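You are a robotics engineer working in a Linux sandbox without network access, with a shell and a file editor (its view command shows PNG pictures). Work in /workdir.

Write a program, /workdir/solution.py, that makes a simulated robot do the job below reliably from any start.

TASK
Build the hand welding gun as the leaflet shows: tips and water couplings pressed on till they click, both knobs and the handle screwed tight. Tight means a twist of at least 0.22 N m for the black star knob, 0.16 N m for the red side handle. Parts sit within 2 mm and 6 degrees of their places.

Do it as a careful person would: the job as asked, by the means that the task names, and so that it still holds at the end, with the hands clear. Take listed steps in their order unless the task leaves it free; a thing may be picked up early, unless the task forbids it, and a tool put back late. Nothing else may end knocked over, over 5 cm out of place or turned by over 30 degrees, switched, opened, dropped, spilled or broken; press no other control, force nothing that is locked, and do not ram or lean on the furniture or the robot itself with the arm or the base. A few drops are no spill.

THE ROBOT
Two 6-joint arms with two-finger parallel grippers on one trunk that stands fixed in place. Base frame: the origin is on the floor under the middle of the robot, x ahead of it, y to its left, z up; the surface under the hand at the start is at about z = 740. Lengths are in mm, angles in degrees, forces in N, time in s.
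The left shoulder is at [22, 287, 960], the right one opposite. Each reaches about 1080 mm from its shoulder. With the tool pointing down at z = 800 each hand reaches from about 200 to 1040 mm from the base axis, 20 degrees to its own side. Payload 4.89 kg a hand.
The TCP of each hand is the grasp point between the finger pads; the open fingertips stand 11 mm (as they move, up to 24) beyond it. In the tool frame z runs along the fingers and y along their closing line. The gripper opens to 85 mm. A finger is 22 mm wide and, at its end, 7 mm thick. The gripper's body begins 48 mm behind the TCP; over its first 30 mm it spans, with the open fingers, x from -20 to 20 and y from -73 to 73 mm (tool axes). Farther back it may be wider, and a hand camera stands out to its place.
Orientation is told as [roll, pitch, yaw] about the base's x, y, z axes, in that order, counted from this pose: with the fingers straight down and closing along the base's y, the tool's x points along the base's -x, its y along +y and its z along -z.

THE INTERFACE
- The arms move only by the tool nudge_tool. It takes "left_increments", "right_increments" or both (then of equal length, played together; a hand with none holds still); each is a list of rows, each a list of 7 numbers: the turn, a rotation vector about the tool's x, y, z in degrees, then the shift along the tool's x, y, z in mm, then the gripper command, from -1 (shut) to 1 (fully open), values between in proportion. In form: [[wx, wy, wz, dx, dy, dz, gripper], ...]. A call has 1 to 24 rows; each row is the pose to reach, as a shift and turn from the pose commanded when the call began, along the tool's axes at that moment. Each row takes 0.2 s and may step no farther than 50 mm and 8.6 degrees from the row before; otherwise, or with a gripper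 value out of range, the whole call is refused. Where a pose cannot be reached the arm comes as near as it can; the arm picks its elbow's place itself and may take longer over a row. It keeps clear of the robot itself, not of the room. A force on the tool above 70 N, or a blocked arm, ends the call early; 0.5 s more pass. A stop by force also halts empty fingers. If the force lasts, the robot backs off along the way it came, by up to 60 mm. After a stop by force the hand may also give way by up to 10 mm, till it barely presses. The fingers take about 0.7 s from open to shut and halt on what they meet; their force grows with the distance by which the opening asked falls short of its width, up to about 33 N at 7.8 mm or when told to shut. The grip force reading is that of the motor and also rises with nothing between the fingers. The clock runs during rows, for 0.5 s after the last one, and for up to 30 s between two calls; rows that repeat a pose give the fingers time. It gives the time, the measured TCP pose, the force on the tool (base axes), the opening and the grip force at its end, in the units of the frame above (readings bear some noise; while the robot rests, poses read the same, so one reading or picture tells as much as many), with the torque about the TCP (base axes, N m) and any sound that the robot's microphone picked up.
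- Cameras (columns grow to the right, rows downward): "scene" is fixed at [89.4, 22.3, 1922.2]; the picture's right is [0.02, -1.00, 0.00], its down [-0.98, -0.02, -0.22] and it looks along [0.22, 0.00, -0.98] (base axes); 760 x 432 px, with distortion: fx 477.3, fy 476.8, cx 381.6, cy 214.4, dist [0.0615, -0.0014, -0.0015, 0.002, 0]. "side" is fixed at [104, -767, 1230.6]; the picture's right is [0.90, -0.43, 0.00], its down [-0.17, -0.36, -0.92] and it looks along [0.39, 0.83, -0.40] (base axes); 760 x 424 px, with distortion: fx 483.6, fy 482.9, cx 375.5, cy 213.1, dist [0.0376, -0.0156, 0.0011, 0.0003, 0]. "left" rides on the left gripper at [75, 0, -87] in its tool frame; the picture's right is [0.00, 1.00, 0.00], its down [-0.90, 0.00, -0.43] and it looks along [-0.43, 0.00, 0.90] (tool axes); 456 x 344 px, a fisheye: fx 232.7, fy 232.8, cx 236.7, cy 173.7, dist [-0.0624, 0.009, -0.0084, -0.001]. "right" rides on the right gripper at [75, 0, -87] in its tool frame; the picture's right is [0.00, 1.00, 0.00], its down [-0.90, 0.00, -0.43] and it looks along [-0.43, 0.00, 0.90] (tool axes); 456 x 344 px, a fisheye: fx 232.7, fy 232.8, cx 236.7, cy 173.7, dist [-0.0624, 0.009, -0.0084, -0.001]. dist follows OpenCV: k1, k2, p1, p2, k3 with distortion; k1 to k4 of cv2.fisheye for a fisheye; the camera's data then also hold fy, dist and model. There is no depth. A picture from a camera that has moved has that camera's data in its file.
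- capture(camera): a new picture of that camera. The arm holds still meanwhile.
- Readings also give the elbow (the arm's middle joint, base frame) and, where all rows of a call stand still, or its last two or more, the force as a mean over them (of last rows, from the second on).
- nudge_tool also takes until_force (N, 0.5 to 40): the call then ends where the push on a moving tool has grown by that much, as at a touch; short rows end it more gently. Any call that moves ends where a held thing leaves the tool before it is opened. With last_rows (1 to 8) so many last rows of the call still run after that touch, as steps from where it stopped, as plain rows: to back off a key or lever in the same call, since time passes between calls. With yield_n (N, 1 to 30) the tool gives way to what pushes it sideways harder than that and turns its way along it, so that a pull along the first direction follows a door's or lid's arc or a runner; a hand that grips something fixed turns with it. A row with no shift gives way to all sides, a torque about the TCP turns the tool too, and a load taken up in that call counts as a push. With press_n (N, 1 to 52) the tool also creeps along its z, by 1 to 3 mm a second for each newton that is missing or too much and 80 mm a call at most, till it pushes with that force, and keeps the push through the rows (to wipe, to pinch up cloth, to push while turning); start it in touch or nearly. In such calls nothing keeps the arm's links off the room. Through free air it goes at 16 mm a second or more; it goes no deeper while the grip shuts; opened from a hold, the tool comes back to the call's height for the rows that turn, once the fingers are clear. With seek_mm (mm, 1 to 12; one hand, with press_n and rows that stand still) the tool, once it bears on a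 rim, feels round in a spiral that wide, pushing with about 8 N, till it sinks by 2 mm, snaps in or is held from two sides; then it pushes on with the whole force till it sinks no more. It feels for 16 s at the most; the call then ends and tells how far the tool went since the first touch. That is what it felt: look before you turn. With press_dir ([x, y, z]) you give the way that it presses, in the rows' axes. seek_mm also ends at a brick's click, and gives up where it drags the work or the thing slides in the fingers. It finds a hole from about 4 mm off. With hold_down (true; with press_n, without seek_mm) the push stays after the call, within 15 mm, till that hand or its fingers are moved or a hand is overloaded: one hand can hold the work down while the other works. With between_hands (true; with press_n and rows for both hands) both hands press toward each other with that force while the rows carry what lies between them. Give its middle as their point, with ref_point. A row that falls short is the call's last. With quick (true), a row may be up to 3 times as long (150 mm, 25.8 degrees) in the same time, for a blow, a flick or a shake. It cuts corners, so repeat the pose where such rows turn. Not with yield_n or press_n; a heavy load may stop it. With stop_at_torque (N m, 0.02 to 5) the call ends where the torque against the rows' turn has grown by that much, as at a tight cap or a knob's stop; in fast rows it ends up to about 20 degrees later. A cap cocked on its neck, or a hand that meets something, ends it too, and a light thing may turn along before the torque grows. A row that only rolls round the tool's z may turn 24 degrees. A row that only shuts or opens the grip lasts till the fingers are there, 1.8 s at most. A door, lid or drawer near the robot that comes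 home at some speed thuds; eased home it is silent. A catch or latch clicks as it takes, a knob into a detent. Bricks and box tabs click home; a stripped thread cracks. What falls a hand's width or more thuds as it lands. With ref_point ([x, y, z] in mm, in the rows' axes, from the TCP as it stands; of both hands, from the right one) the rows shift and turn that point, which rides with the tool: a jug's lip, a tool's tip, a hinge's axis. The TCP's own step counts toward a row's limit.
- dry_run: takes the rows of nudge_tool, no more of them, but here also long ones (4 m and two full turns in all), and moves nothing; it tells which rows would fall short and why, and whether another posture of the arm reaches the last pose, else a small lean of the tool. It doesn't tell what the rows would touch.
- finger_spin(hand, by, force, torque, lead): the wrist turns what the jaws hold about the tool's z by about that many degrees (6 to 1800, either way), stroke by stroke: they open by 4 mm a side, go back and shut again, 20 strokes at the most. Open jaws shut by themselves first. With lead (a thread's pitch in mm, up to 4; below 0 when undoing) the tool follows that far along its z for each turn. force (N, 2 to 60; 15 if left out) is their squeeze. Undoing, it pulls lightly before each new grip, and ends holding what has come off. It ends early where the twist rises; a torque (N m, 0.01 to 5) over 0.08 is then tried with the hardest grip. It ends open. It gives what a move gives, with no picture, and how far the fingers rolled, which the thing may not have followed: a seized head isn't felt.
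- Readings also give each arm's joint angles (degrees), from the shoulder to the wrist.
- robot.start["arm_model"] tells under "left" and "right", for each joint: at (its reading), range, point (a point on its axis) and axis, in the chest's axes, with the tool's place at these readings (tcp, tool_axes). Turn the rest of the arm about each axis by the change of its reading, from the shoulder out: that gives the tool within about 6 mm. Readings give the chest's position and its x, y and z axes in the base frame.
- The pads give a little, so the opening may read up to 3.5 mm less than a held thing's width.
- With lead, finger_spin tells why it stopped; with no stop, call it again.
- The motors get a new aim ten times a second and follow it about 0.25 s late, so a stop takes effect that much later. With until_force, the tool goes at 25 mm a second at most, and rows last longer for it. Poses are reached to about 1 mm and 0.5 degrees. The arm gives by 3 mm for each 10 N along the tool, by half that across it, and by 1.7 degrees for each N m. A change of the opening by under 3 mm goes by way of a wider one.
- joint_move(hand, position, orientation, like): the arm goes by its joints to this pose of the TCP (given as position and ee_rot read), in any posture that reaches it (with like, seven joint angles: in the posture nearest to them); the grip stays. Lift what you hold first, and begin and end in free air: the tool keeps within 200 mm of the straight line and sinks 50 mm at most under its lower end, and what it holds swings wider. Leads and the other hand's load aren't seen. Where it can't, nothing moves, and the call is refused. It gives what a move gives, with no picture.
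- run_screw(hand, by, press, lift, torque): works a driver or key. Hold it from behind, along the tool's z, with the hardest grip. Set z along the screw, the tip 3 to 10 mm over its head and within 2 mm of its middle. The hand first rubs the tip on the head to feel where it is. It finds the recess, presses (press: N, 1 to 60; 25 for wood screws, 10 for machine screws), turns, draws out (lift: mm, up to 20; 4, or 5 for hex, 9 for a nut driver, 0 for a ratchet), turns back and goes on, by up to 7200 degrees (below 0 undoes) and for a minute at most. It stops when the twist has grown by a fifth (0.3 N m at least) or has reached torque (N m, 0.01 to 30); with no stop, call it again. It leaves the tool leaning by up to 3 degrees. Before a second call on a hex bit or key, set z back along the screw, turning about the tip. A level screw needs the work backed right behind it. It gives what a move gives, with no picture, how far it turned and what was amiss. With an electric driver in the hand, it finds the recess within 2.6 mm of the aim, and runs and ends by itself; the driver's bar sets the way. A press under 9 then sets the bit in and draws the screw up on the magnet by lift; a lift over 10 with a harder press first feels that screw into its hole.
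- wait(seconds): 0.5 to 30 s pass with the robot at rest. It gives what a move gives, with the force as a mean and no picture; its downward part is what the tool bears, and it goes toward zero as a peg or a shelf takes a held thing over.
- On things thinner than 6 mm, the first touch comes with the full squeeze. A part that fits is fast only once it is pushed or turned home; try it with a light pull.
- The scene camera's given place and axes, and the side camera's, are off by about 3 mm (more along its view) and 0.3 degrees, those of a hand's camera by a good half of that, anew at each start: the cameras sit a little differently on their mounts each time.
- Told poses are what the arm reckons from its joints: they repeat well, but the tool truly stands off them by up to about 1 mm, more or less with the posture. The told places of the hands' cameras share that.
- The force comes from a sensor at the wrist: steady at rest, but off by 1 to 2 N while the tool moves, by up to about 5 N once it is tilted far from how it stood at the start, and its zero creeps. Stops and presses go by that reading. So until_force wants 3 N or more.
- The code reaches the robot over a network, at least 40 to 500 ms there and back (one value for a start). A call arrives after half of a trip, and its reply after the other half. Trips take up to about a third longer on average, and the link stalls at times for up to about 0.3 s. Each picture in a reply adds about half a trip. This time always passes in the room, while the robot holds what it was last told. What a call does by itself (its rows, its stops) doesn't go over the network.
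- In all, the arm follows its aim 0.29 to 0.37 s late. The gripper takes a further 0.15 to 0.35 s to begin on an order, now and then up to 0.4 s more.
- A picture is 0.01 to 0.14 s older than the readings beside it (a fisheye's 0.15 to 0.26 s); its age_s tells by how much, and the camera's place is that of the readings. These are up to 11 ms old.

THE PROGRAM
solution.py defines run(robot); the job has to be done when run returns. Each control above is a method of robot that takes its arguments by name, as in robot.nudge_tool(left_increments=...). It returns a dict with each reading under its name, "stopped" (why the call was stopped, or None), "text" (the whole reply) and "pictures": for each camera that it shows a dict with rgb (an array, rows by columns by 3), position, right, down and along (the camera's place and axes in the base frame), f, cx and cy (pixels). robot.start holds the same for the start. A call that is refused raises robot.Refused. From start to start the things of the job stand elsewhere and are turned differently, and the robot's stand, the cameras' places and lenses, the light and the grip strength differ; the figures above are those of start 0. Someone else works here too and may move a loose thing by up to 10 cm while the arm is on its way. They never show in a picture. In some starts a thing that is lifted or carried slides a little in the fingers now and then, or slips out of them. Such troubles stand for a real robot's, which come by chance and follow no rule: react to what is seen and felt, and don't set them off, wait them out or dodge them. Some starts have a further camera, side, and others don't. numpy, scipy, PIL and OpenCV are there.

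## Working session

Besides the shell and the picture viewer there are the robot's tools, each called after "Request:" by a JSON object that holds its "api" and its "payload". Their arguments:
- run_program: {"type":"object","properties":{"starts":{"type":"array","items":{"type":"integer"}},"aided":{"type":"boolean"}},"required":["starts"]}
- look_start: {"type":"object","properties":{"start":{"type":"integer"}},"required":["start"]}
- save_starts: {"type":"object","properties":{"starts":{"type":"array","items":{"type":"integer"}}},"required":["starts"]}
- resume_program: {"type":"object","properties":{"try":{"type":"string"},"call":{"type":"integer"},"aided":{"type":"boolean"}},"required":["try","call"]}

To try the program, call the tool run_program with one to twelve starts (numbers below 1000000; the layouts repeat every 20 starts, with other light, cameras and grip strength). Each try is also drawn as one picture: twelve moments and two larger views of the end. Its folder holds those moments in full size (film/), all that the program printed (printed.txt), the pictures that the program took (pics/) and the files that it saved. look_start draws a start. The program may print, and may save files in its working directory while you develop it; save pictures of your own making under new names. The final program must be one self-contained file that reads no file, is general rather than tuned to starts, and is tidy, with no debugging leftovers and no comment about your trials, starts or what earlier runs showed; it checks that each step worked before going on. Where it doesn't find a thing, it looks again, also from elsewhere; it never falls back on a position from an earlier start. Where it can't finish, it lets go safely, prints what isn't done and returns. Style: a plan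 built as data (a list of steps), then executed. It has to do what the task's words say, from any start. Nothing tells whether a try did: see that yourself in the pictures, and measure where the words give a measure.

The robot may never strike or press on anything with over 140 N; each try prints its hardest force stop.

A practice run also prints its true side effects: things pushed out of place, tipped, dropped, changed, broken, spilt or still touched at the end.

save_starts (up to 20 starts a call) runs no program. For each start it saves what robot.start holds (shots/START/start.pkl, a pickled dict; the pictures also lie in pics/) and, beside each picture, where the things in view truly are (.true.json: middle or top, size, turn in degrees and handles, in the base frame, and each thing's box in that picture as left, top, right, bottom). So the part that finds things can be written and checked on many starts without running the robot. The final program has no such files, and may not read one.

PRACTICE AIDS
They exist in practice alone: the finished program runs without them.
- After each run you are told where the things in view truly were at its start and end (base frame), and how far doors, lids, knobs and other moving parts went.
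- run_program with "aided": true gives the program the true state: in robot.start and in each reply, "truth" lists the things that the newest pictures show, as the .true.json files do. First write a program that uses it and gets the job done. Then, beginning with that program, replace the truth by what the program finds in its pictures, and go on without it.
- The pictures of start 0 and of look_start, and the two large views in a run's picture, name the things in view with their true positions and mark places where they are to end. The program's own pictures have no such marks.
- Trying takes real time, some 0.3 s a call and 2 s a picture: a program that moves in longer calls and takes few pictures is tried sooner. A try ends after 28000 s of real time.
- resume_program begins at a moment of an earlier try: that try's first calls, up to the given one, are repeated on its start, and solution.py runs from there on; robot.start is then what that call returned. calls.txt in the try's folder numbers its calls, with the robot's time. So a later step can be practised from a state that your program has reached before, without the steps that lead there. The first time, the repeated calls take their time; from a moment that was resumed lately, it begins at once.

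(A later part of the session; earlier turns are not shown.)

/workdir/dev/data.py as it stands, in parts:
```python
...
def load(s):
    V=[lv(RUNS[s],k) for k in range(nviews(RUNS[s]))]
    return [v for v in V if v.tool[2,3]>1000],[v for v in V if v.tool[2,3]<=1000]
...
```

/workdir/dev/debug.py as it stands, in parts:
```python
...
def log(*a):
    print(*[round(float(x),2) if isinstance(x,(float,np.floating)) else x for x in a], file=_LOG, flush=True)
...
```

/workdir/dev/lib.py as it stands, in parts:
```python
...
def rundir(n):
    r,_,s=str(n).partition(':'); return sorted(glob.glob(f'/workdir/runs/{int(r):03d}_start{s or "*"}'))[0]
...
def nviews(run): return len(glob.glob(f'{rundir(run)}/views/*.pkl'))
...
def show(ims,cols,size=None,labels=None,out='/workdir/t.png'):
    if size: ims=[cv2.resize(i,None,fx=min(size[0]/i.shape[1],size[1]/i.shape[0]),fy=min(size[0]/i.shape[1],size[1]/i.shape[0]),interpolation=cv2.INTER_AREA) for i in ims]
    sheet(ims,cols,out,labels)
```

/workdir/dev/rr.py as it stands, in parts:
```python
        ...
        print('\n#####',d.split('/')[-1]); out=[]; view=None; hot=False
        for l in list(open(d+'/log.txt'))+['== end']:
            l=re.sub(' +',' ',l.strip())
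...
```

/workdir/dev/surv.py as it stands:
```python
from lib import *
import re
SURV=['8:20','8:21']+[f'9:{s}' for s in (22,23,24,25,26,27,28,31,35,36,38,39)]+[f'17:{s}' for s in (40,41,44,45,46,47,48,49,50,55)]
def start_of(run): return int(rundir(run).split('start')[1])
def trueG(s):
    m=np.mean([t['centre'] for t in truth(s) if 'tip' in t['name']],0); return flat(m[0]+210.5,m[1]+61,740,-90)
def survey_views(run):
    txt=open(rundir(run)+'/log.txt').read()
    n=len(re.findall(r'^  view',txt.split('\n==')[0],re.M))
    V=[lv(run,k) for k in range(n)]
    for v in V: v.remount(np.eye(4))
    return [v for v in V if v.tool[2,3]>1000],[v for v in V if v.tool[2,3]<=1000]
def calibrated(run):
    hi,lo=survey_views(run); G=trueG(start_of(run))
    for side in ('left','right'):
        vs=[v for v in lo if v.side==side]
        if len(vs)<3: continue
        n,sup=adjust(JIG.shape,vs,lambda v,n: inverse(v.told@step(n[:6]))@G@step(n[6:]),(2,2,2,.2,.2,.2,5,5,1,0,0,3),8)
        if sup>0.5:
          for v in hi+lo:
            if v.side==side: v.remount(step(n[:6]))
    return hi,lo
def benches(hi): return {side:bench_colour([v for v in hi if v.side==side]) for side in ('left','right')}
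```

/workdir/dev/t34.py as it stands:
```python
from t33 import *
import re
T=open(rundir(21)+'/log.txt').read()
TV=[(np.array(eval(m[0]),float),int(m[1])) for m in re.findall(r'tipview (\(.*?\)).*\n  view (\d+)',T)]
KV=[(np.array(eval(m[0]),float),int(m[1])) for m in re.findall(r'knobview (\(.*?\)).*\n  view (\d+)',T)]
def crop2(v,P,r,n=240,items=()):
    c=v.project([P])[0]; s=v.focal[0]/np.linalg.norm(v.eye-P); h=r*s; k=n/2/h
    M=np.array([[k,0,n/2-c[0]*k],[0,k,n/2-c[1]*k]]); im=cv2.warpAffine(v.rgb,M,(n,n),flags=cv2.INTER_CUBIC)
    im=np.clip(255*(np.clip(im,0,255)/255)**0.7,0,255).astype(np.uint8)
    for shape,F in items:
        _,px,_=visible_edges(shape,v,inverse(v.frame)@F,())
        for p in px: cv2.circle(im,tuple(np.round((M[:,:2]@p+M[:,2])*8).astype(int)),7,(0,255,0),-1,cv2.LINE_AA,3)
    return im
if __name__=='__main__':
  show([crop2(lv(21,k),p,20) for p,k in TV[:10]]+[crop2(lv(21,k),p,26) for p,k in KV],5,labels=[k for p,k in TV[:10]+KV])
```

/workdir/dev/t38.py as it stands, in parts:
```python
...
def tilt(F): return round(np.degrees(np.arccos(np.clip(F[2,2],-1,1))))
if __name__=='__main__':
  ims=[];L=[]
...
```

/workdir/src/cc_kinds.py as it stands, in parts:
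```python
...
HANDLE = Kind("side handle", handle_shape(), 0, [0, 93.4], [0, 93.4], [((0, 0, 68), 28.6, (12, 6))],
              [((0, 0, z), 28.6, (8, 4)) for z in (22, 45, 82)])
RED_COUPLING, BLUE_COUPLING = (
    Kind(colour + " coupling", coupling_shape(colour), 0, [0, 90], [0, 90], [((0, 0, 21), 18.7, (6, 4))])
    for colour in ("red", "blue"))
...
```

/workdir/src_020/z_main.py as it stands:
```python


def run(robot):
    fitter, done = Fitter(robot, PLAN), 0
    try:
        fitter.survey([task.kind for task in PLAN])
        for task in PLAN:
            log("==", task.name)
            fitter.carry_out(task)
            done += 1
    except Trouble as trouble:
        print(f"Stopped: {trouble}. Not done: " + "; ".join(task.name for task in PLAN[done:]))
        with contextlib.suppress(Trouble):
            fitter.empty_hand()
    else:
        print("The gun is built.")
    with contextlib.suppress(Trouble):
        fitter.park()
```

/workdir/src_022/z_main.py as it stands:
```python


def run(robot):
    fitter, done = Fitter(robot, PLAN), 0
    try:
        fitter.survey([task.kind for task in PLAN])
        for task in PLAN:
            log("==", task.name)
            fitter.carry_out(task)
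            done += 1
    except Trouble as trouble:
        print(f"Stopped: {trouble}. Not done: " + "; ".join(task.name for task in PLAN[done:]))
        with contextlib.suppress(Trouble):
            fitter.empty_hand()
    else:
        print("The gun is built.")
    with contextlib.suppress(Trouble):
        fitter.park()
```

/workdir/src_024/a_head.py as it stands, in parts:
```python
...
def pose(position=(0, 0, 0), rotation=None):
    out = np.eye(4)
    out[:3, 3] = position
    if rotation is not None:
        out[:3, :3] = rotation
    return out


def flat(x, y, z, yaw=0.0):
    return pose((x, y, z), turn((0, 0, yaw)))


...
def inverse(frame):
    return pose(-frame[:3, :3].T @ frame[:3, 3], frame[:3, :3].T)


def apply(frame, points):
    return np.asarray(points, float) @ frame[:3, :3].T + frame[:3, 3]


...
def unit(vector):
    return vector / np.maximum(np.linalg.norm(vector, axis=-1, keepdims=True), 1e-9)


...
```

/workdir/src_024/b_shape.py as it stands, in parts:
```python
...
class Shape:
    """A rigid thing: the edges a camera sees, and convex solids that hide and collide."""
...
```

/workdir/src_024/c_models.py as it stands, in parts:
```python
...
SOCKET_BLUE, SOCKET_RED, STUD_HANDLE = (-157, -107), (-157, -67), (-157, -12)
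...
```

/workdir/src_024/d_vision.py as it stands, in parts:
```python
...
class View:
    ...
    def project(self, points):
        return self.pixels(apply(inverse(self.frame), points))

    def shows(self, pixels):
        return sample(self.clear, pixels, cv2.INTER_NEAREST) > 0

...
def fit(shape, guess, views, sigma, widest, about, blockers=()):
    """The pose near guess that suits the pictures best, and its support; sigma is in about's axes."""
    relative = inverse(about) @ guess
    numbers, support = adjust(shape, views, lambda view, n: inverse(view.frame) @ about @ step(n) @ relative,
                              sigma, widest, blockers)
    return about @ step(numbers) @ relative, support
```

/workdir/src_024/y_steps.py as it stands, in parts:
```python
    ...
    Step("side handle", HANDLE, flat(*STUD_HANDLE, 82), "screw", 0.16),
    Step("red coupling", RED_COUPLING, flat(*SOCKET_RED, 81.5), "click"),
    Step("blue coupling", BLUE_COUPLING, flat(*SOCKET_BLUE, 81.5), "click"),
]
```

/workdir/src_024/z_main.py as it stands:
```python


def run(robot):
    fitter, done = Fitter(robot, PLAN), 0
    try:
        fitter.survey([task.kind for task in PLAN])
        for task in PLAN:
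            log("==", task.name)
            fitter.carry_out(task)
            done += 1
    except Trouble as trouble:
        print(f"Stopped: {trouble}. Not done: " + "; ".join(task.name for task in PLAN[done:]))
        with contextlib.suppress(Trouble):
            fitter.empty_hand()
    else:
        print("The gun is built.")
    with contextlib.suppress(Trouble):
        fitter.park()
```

View /workdir/t.png

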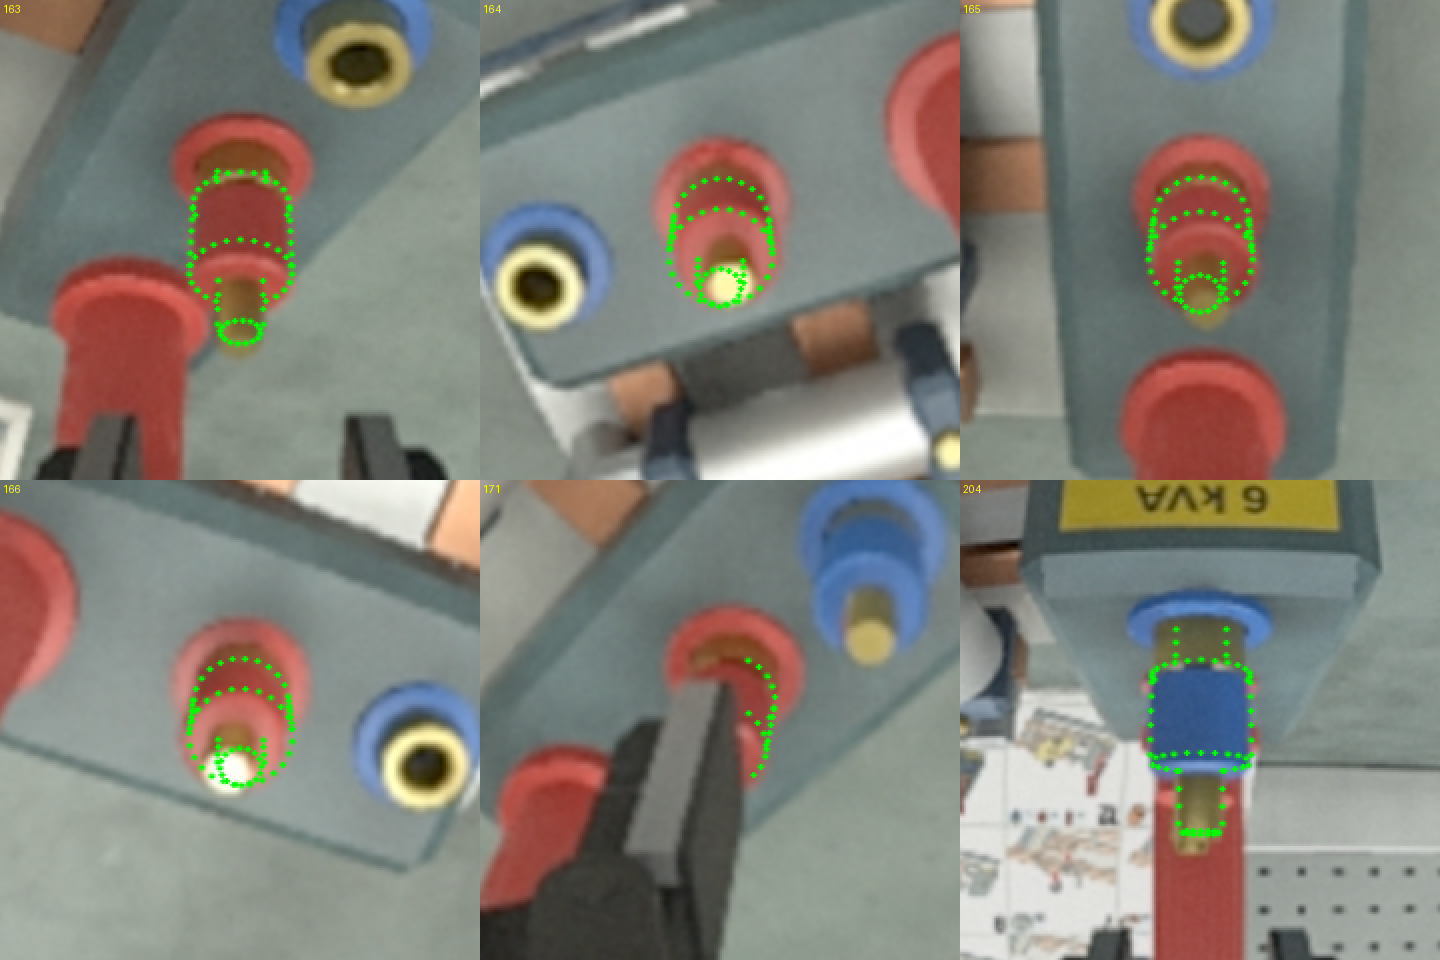

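```bash
cd /workdir/dev; cat > t63.py <<'E'
from t38 import *
def views_of(run,title):
    txt=open(rundir(run)+'/log.txt').read()
    if '== '+title not in txt: return []
    part=txt.split('== '+title)[1]
    if 'placed' not in part: return []
    i=part.index('placed'); k=int(re.findall(r'view (\d+)',part[:i])[-1])
    return list(range(k,nviews(run)))
def measure(run,kind,sock,title):
    ks=views_of(run,title)
    if not ks: return
    G=trueG(start_of(run)%20); P=apply(G,(*sock,100)); V=[lv(run,k) for k in ks]
    V=[v for v in V if np.linalg.norm(v.eye-P)<260 and v.shows(v.project([P]))[0]]
    # align every view on the sockets' rings and the block
    ring=Shape('any'); 
    for s in (SOCKET_RED,SOCKET_BLUE): ring.ring((*s,82.7),13.85,count=40)
    blockers=[(kind.shape,G@flat(*s,81.5)) for s in (SOCKET_RED,SOCKET_BLUE)]+[(HANDLE.shape,G@flat(*STUD_HANDLE,82))]
    for v in V:
        J,s=fit(ring,G,[v],(1,1,0,0,0,0),3,pose(P),blockers)
        v.frame=G@inverse(J)@v.frame; v.eye=v.frame[:3,3]
    seat=G@flat(*sock,81.5)
    F,s2=fit(kind.shape,seat,V,(1,1,2,4,4,0),6,pose(seat[:3,3]+(0,0,11)))
    lean=re.findall(r'way '+kind.name+r' (\w+) \S+ \S+ \S+ \S+ (\S+)',open(rundir(run)+'/log.txt').read())[-1]
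    print(run,kind.name[:4],lean,len(V),'socket',apply(F,(0,0,11))-apply(seat,(0,0,11)),'mid',(apply(F,(0,0,20.5))-apply(seat,(0,0,20.5))),'tilt',round(np.degrees(np.arccos(F[2,2])),1),round(s2,2))
if __name__=='__main__':
  for r in (24,25):
    for d in sorted(glob.glob(f'/workdir/runs/0{r}_*')):
        run=f"{r}:{d.split('start')[1]}"
        measure(run,RED_COUPLING,SOCKET_RED,'red coupling'); measure(run,BLUE_COUPLING,SOCKET_BLUE,'blue coupling')
E
python3 t63.py
```

```text
24:100 red  ('left', '0.0') 3 socket [-0.32 -0.14  0.94] mid [-0.29 -0.04  0.94] tilt 0.6 0.55
24:100 blue ('left', '0.0') 1 socket [-1.6  -0.39 -0.96] mid [-0.32 -0.1  -1.05] tilt 7.9 0.44
24:101 red  ('left', '0.0') 2 socket [-0.07  0.16  1.01] mid [-0.42  0.3   1.  ] tilt 2.3 0.65
24:101 blue ('left', '0.0') 1 socket [-1.92 -1.02 -1.01] mid [-1.15 -0.54 -1.06] tilt 5.5 0.55
24:102 red  ('left', '0.0') 2 socket [-0.06 -0.29  1.39] mid [-0.02 -0.12  1.38] tilt 1.1 0.51
24:102 blue ('left', '0.0') 1 socket [-0.46 -0.6   1.09] mid [-0.77 -0.    1.06] tilt 4.1 0.45
24:103 red  ('left', '0.0') 2 socket [-0.35  0.08  0.91] mid [-0.14  0.18  0.91] tilt 1.4 0.42
24:103 blue ('left', '0.0') 1 socket [-1.35 -0.9  -1.02] mid [-0.84 -0.55 -1.04] tilt 3.7 0.45
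24:104 red  ('left', '0.0') 2 socket [-0.49 -0.4   1.94] mid [-0.46 -0.17  1.94] tilt 1.4 0.53
24:104 blue ('left', '0.0') 1 socket [-1.07  0.88 -0.49] mid [-0.64 -0.02 -0.54] tilt 6.1 0.51
24:105 red  ('right', '0.0') 3 socket [0.42 0.19 0.42] mid [0.49 0.21 0.42] tilt 0.4 0.55
24:105 blue ('right', '0.0') 1 socket [0.79 0.36 0.81] mid [0.72 0.33 0.81] tilt 0.5 0.66
24:106 red  ('right', '0.0') 3 socket [0.19 0.28 1.14] mid [0.27 0.26 1.14] tilt 0.5 0.54
24:106 blue ('right', '60.0') 1 socket [0.23 0.23 2.21] mid [0.04 0.16 2.21] tilt 1.2 0.71
24:107 red  ('left', '0.0') 2 socket [0.42 0.29 1.52] mid [0.38 0.34 1.52] tilt 0.4 0.61
24:107 blue ('right', '60.0') 1 socket [0.32 0.52 1.63] mid [0.33 0.45 1.63] tilt 0.4 0.71
24:108 red  ('left', '0.0') 2 socket [-0.41 -0.23  1.46] mid [-0.48 -0.25  1.46] tilt 0.5 0.69
24:108 blue ('left', '0.0') 1 socket [-0.14 -0.24  2.26] mid [ 0.05 -0.48  2.25] tilt 1.8 0.68
24:109 red  ('left', '0.0') 3 socket [-0.11 -0.03  2.41] mid [-0.07 -0.02  2.41] tilt 0.2 0.5
24:109 blue ('left', '0.0') 1 socket [-1.41 -0.17 -0.87] mid [-0.5   0.04 -0.92] tilt 5.6 0.38
24:110 red  ('left', '0.0') 1 socket [-0.14  0.29  1.44] mid [-0.27  0.34  1.44] tilt 0.8 0.66
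24:110 blue ('left', '0.0') 1 socket [ 0.1  -0.26  0.97] mid [ 0.16 -0.17  0.97] tilt 0.6 0.67
24:111 red  ('left', '0.0') 2 socket [-0.36  0.31  1.42] mid [-0.13  0.24  1.42] tilt 1.5 0.6
24:111 blue ('left', '0.0') 1 socket [-1.88  1.03 -1.91] mid [-0.77  0.63 -1.99] tilt 7.1 0.5
25:113 red  ('left', '0.0') 3 socket [ 0.51 -0.62  0.6 ] mid [ 0.35 -0.36  0.6 ] tilt 1.8 0.48
25:113 blue ('right', '0.0') 1 socket [0.1  0.61 1.51] mid [0.05 0.6  1.51] tilt 0.3 0.6
25:115 red  ('left', '45.0') 3 socket [-0.2  -0.7   2.09] mid [-0.71 -1.36  2.06] tilt 5.0 0.4
25:115 blue ('left', '30.0') 1 socket [0.25 0.17 1.56] mid [0.31 0.2  1.56] tilt 0.4 0.64
25:117 red  ('left', '0.0') 1 socket [-0.6  -0.24  1.81] mid [-0.51 -0.15  1.81] tilt 0.7 0.59
25:117 blue ('left', '0.0') 1 socket [-1.01  1.12  0.16] mid [-0.36  0.52  0.11] tilt 5.3 0.53
25:118 red  ('left', '0.0') 2 socket [0.53 0.02 2.12] mid [0.75 0.25 2.12] tilt 1.9 0.58
25:118 blue ('left', '0.0') 1 socket [-1.85 -1.13 -1.9 ] mid [-1.16 -0.76 -1.93] tilt 4.7 0.53
25:120 red  ('left', '60.0') 4 socket [ 0.38 -0.06  1.82] mid [0.91 0.34 1.8 ] tilt 4.0 0.55
25:120 blue ('left', '0.0') 1 socket [-1.35 -1.32 -1.13] mid [-0.6  -0.53 -1.19] tilt 6.6 0.59
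25:121 red  ('left', '0.0') 3 socket [0.24 0.3  0.89] mid [0.17 0.12 0.88] tilt 1.2 0.6
25:121 blue ('left', '45.0') 1 socket [0.03 0.15 1.73] mid [-0.05 -0.08  1.73] tilt 1.5 0.7
25:123 red  ('left', '0.0') 2 socket [-0.52  0.37  1.83] mid [-0.63  0.4   1.83] tilt 0.7 0.52
25:123 blue ('left', '0.0') 1 socket [-1.74  1.24 -2.12] mid [-0.77  0.76 -2.18] tilt 6.5 0.48
```

```bash
cd /workdir/runs; python3 - <<'E'
import glob,re
for d in sorted(glob.glob('02[45]_*')):
    t=open(d+'/log.txt').read()
    o=[]
    for title in ('red coupling','blue coupling'):
        if '== '+title not in t: continue
        p=t.split('== '+title)[1].split('\n==')[0]
        s=''
        for l in p.split('\n'):
            if l.startswith(('landed','sought','pressed')):
                z=float(re.findall(r'-?\d+\.?\d*',l.split('[')[1])[2]); w=l.split()
                s+=f" {w[0][0]}{w[1] if w[0]=='pressed' else ''}:{z:.1f}{'*' if 'True' in l else ''}"
        o.append(s)
    print(d[-3:],' |'.join(o))
E
sed -n '/^== red coupling/,/^== blue/p' 024_start109/log.txt | tail -14 | cut -c1-250; cat /workdir/shots/0/*scene*.true.json | head -c 1500
```

```text
100  l:7.1 p12:3.2 p17:0.7* | l:6.1 p12:1.2*
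101  l:10.1 s:4.1 p12:1.3* | l:7.0 p12:2.9 p17:1.2*
102  l:6.8 p12:4.1 p17:0.4* | l:6.6 p12:3.6 p17:0.8*
103  l:6.6 p12:3.5 p17:-0.1* | l:4.8 p12:0.1*
104  l:6.6 p12:2.4 p17:0.1* | l:9.4 s:1.1
105  l:5.5 p12:0.6* | l:6.2 p12:1.1*
106  l:5.8 p12:0.7* | l:6.8 p12:2.0*
107  l:6.2 p12:1.1* | l:6.0 p12:1.4*
108  l:6.6 p12:2.7 p17:0.3* | l:8.3 s:3.6 p12:1.7*
109  l:6.2 p12:1.5* | l:5.5 p12:0.8*
110  l:7.0 p12:2.6 p17:1.1* | l:7.0 p12:2.5*
111  l:7.0 p12:2.5 p17:0.7* | l:6.8 p12:2.5 p17:0.7*
112 
113  l:4.4 p12:-0.2* | l:6.2 p12:1.7*
114 
115  l:11.2 s:4.3 p12:3.8 p17:3.3 p23:-0.8* | l:11.1 s:2.7 p12:0.2 p17:-1.2*
116 
117  l:7.5 p12:4.6 p17:0.9* | l:10.3 s:0.9
118  l:7.2 p12:3.2* | l:5.4 p12:0.1*
119 
120  l:5.5 p12:1.3* | l:5.2 p12:0.7*
121  l:6.7 p12:3.8 p17:-0.2* | l:4.5 p12:1.3*
122 
123  l:9.9 s:0.4 | l:6.5 p12:1.4 p17:-0.5*
  #471 t=1250.5 l p=[626.6 327.2 879.8] r=[0.2, 0.0, 15.1] F=[ 0.2 -0.3 -0.3] T=[0.06 0.03 0.01] w=18.7 g=20.6
  view 129
gauge [ 0.51 -0.34  0.   -0.   -0.   -0.  ] 0.5 [-0.03 -0.33  0.75 -0.    0.    0.  ] 0.51
jig [ 0.02 -0.05  0.  ] 0.68
  #473 t=1252.0 l p=[628.  326.9 878.5] r=[-0.3, -0.2, 15.1] F=[ 0.2  0.3 -0.5] T=[-0.02  0.04 -0.01] w=18.7 g=20.5
  #474 t=1253.6 l p=[628.2 327.3 867.3] r=[0.2, 0.0, 15.1] F=[ 0.4  0.6 -3. ] T=[0.01 0.01 0.01] w=18.7 g=21.4 stopped in row 5 (left hand): the force on the tool changed by as much as was asked; the commanded pose now lies on the row's line, as far 
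landed [-0.03  0.3   6.2 ]
  #475 t=1254.8 l p=[628.7 327.3 862.6] r=[0.2, -0.1, 15.1] F=[-2.2  0.4  8.3] T=[0.04 0.08 0.  ] w=18.7 g=20.5 heard: snap
pressed 12 [0.47 0.3  1.5 ] True
  #476 t=1256.5 l p=[628.7 327.4 862.2] r=[0.2, 0.0, 15.1] F=[0.1 0.1 0.3] T=[0.   0.02 0.  ] w=34.8 g=0.2
  #477 t=1258.3 l p=[628.4 326.9 913.5] r=[0.2, 0.0, 15.1] F=[ 0.3  0.2 -0.4] T=[-0.02  0.05 -0.01] w=34.8 g=0.1
  view 130
placed [ 1.02 -0.23  0.  ] 0.0 0.42
== blue couplingcat: '/workdir/shots/0/*scene*.true.json': No such file or directory
```

```bash
cd /workdir/dev; cat > t64.py <<'E'
from t63 import *
ims=[];L=[]
for run,title,sock in [('25:120','red coupling',SOCKET_RED),('25:115','red coupling',SOCKET_RED),('25:115','blue coupling',SOCKET_BLUE),('24:106','blue coupling',SOCKET_BLUE),('24:107','blue coupling',SOCKET_BLUE),('25:121','blue coupling',SOCKET_BLUE)]:
    k=views_of(run,title)[0]; v=lv(run,k); G=trueG(start_of(run)%20)
    ims.append(crop2(v,apply(G,(*sock,100)),26,n=460)); L.append(f'{run} {k} elev {np.degrees(np.arcsin(unit(v.eye-apply(G,(*sock,93)))[2])):.0f}')
show(ims,3,labels=L)
E
python3 t64.py; ls /workdir/shots/0 /workdir/shots/0/pics; python3 -c "
import json,glob
f=glob.glob('/workdir/shots/0/pics/*scene*true.json')[0]; print(json.dumps(json.load(open(f)))[:900])"
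```

```text
/workdir/shots/0:
pics
start.pkl

/workdir/shots/0/pics:
000_left.json
000_left.png
000_left.true.json
000_right.json
000_right.png
000_right.true.json
000_scene.json
000_scene.png
000_scene.true.json
000_side.json
000_side.png
000_side.true.json
{"time_s": 0.0, "things": [{"name": "flanged bush", "centre": [261.0, 3.0, 750.0], "size": [30.0, 30.0, 21.0], "yaw": -161.0, "tilt": 0, "foot_top_z": [740.0, 761.0], "box": [386, 244, 398, 256]}, {"name": "short copper arm", "centre": [435.0, 513.0, 748.0], "size": [181.0, 16.0, 35.0], "yaw": -99.0, "tilt": 90, "foot_top_z": [740.0, 756.0], "box": [160, 173, 230, 193]}, {"name": "long copper arm", "centre": [288.0, 561.0, 760.0], "size": [224.0, 40.0, 42.0], "yaw": -75.0, "tilt": 90, "foot_top_z": [740.0, 780.0], "box": [128, 219, 215, 247]}, {"name": "air cylinder", "centre": [461.0, 681.0, 759.0], "size": [34.0, 152.0, 39.0], "yaw": -79.0, "tilt": 0, "foot_top_z": [740.0, 779.0]}, {"name": "clevis pin", "centre": [482.0, 31.0, 758.0], "size": [18.0, 18.0, 36.0], "yaw": -167.0, "tilt": 0, "foot_top_z": [740.0, 776.0], "box": [379, 158, 386, 167]}, {"name": "clevis pin", "centre": [599.
```

View /workdir/t.png

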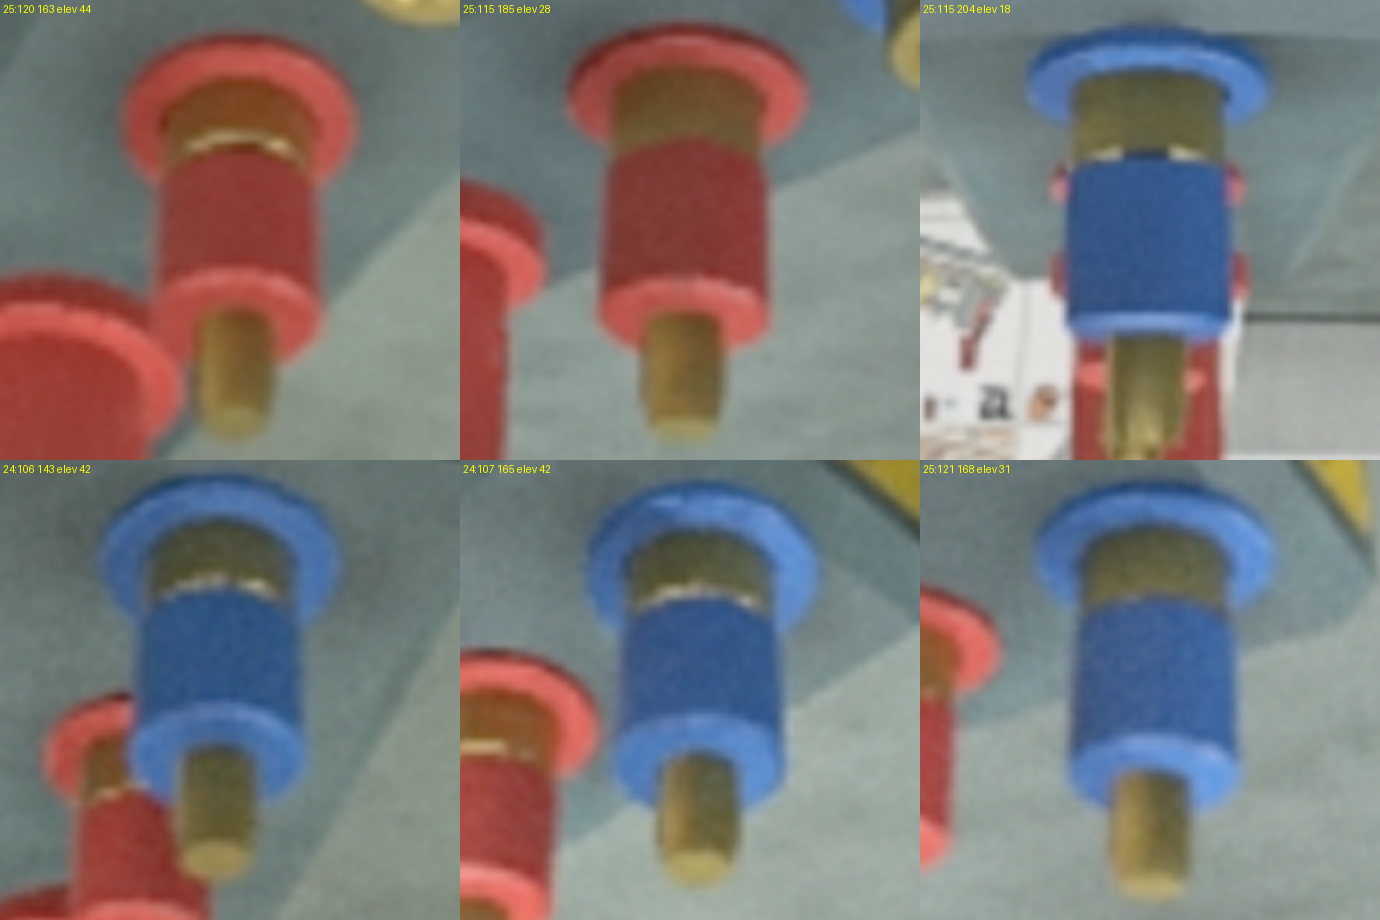

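```bash
cd /workdir/runs; grep -E '^calibrated' 025_start120/log.txt; sed -n '/^== red coupling/,/^== blue/p' 025_start120/log.txt | tail -16 | cut -c1-150; sed -n '615,630p' 025_start120/calls.txt | cut -c1-150; grep -n "_n\b" ../dev/debug.py
```

```text
calibrated right jig [ 1.39  0.83  0.97 -0.07  0.17 -0.2  -0.32  1.43  0.18  0.    0.    0.19] 0.79
calibrated left jig [ 0.84  2.84 -1.52  0.02  0.05 -0.1  -1.73  1.1   0.    0.    0.   -0.02] 0.8
landed [-0.01 -0.42  5.47]
  #623 t=1598.5 l p=[415.7 320.5 858.3] r=[0.0, -30.6, 29.9] F=[-0.7  0.6  9. ] T=[0.03 0.08 0.07] w=18.7 g=23.0 heard: snap
pressed 12 [-0.01 -0.12  1.27] True
  #624 t=1600.8 l p=[415.7 320.5 858.1] r=[0.0, -30.6, 29.9] F=[ 1.4  0.5 -0.8] T=[-0.02  0.24  0.08] w=30.7 g=0.1
  #625 t=1602.7 l p=[416.3 320.9 908.6] r=[0.2, -30.2, 29.7] F=[ 1.3  0.4 -1.3] T=[-0.01  0.18  0.07] w=30.7 g=0.0
  view 163
placed [3.59 2.11 0.  ] -0.0 0.58
  #627 t=1609.6 l p=[428.6 328.1 932.6] r=[-0.2, -1.4, -103.9] F=[-0.7 -0.2  0. ] T=[ 0.   -0.08  0.05] w=85.3 g=0.0
  #628 t=1611.0 l p=[428.3 327.5 933.4] r=[0.0, -0.2, -110.0] F=[-0.3  0.   0. ] T=[-0.02 -0.02  0.04] w=85.3 g=0.0
  view 164
  #630 t=1616.1 l p=[428.2 327.7 910. ] r=[0.2, -0.1, -0.1] F=[-0.1 -0.2  1.1] T=[0.   0.02 0.04] w=85.3 g=0.0
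  view 165
  #632 t=1621.2 l p=[428.5 327.7 933.3] r=[0.1, 0.2, 109.9] F=[-0.3 -0.2  0.1] T=[ 0.01 -0.02  0.03] w=85.3 g=0.0
  view 166
placed [1.3  0.86 0.  ] -0.0 0.42
== blue coupling
615 1585.7 s nudge_tool
616 1585.8 s capture
617 1592.0 s nudge_tool
618 1593.7 s nudge_tool
619 1593.9 s capture
620 1595.5 s nudge_tool
621 1597.2 s nudge_tool
622 1598.5 s nudge_tool
623 1600.8 s nudge_tool
624 1602.7 s nudge_tool
625 1602.9 s capture
626 1609.6 s nudge_tool
627 1611.0 s nudge_tool
628 1611.2 s capture
629 1616.1 s nudge_tool
630 1616.3 s capture
15:    log(f"  #{getattr(self.robot,'_n',0)} t={reply.get('time_s')} {self.side[0]} p={self.position} r={reply[self.side+'_ee_rot']} F={self.force} T={self.torque} w={self.opening} g={reply[self.side+'_gripper_force']}", *extra)
```

```bash
cd /workdir; ls; ls dev src; wc -l src/*; cat dev/mk.sh; cat dev/debug.py
```

```text
__pycache__
dev
m0.png
m1.png
pics
runs
shots
solution.py
src
src_017
src_020
src_022
src_024
start0
t.png
t2.png
t3.png
dev:
all.py
base.py
cam.py
data.py
debug.py
e1.py
e2.py
e3.py
e4.py
e5.py
e6.py
e7.py
e8.py
e9.py
ed.py
fake.py
fitjig.py
fitjig2.py
fitjig3.py
fitp2.py
fitp3.py
fitp4.py
fitparts.py
fw.py
fw2.py
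jigpar.pkl
jigpar2.pkl
knobG.pkl
leaf.py
lg.sh
lib.py
m36.txt
m40.txt
m44.txt
m47.txt
mem.log
mk.sh
mock.py
mont.py
o.txt
p1.py
p2.py
reach2.py
reach2q.pkl
rr.py
rs.py
sheet.py
side1.py
stress.py
surv.py
sv.py
t1.py
t10.out
t10.py
t11.py
t12.py
t13.py
t14.py
t15.py
t16.py
t17.py
t18.py
t19.py
t2.py
t20.py
t21.py
t22.py
t23.py
t24.py
t25.out
t25.py
t26.py
t27.py
t28.py
t29.py
t3.py
t30.py
t31.py
t32.py
t33.py
t34.py
t35.py
t36.py
t37.py
t38.py
t39.py
t4.py
t40.py
t41.py
t42.py
t43.py
t44.py
t45.py
t46.py
t47.py
t48.py
t49.py
t5.py
t50.py
t51.py
t52.py
t53.py
t6.py
t60.py
t61.py
t62.py
t63.py
t64.py
t7.py
t8.py
t9.py
truth.py
views0.pkl
worlds.pkl
worlds_old.pkl

src:
a_head.py
b_shape.py
c_models.py
cc_kinds.py
d_vision.py
dd_ground.py
e_detect.py
f_arm.py
g_plan.py
h_scene.py
i_work.py
y_steps.py
z_main.py
   69 src/a_head.py
  149 src/b_shape.py
  234 src/c_models.py
  109 src/cc_kinds.py
  124 src/d_vision.py
   35 src/dd_ground.py
  256 src/e_detect.py
  203 src/f_arm.py
  152 src/g_plan.py
  188 src/h_scene.py
  438 src/i_work.py
   31 src/y_steps.py
   18 src/z_main.py
 2006 total
#!/bin/bash
# mk.sh [experiment.py] : build solution.py with debugging
cd /workdir; export LC_ALL=C; cat src/[a-y]*.py dev/debug.py ${1:-src/z_main.py} > solution.py; python3 -m py_compile solution.py


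# ---- development only
import pickle as _pk, os as _os
_LOG = open('log.txt', 'w')
np.set_printoptions(precision=2, suppress=True, linewidth=200)
def log(*a):
    print(*[round(float(x),2) if isinstance(x,(float,np.floating)) else x for x in a], file=_LOG, flush=True)
_N = [0]
_take0 = Arm._take
def _take1(self, reply):
    r = _take0(self, reply)
    _N[0] += 1
    extra = [l for l in self.text.split('\n') if not l.startswith(('time_s', 'left_', 'right_', 'chest', 'left joints', 'right joints'))]
    log(f"  #{getattr(self.robot,'_n',0)} t={reply.get('time_s')} {self.side[0]} p={self.position} r={reply[self.side+'_ee_rot']} F={self.force} T={self.torque} w={self.opening} g={reply[self.side+'_gripper_force']}", *extra)
    return r
Arm._take = _take1
_look0 = Arm.look
_V = [0]
def _look1(self):
    v = _look0(self)
    _os.makedirs('views', exist_ok=True)
    d = dict(v.__dict__); d['rgb'] = v.rgb.astype(np.uint8); d.pop('clear'); d['side'] = self.side
    d = {k: x for k, x in d.items() if not k.startswith('_')}
    _pk.dump(d, open(f'views/{_V[0]:03d}.pkl', 'wb'))
    log(f'  view {_V[0]}'); v.number = _V[0]
    _V[0] += 1
    return v
Arm.look = _look1
def six(about, guess, frame):
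    change = inverse(about) @ frame @ inverse(guess) @ about
    return np.r_[change[:3, 3], turn_of(change)]
```

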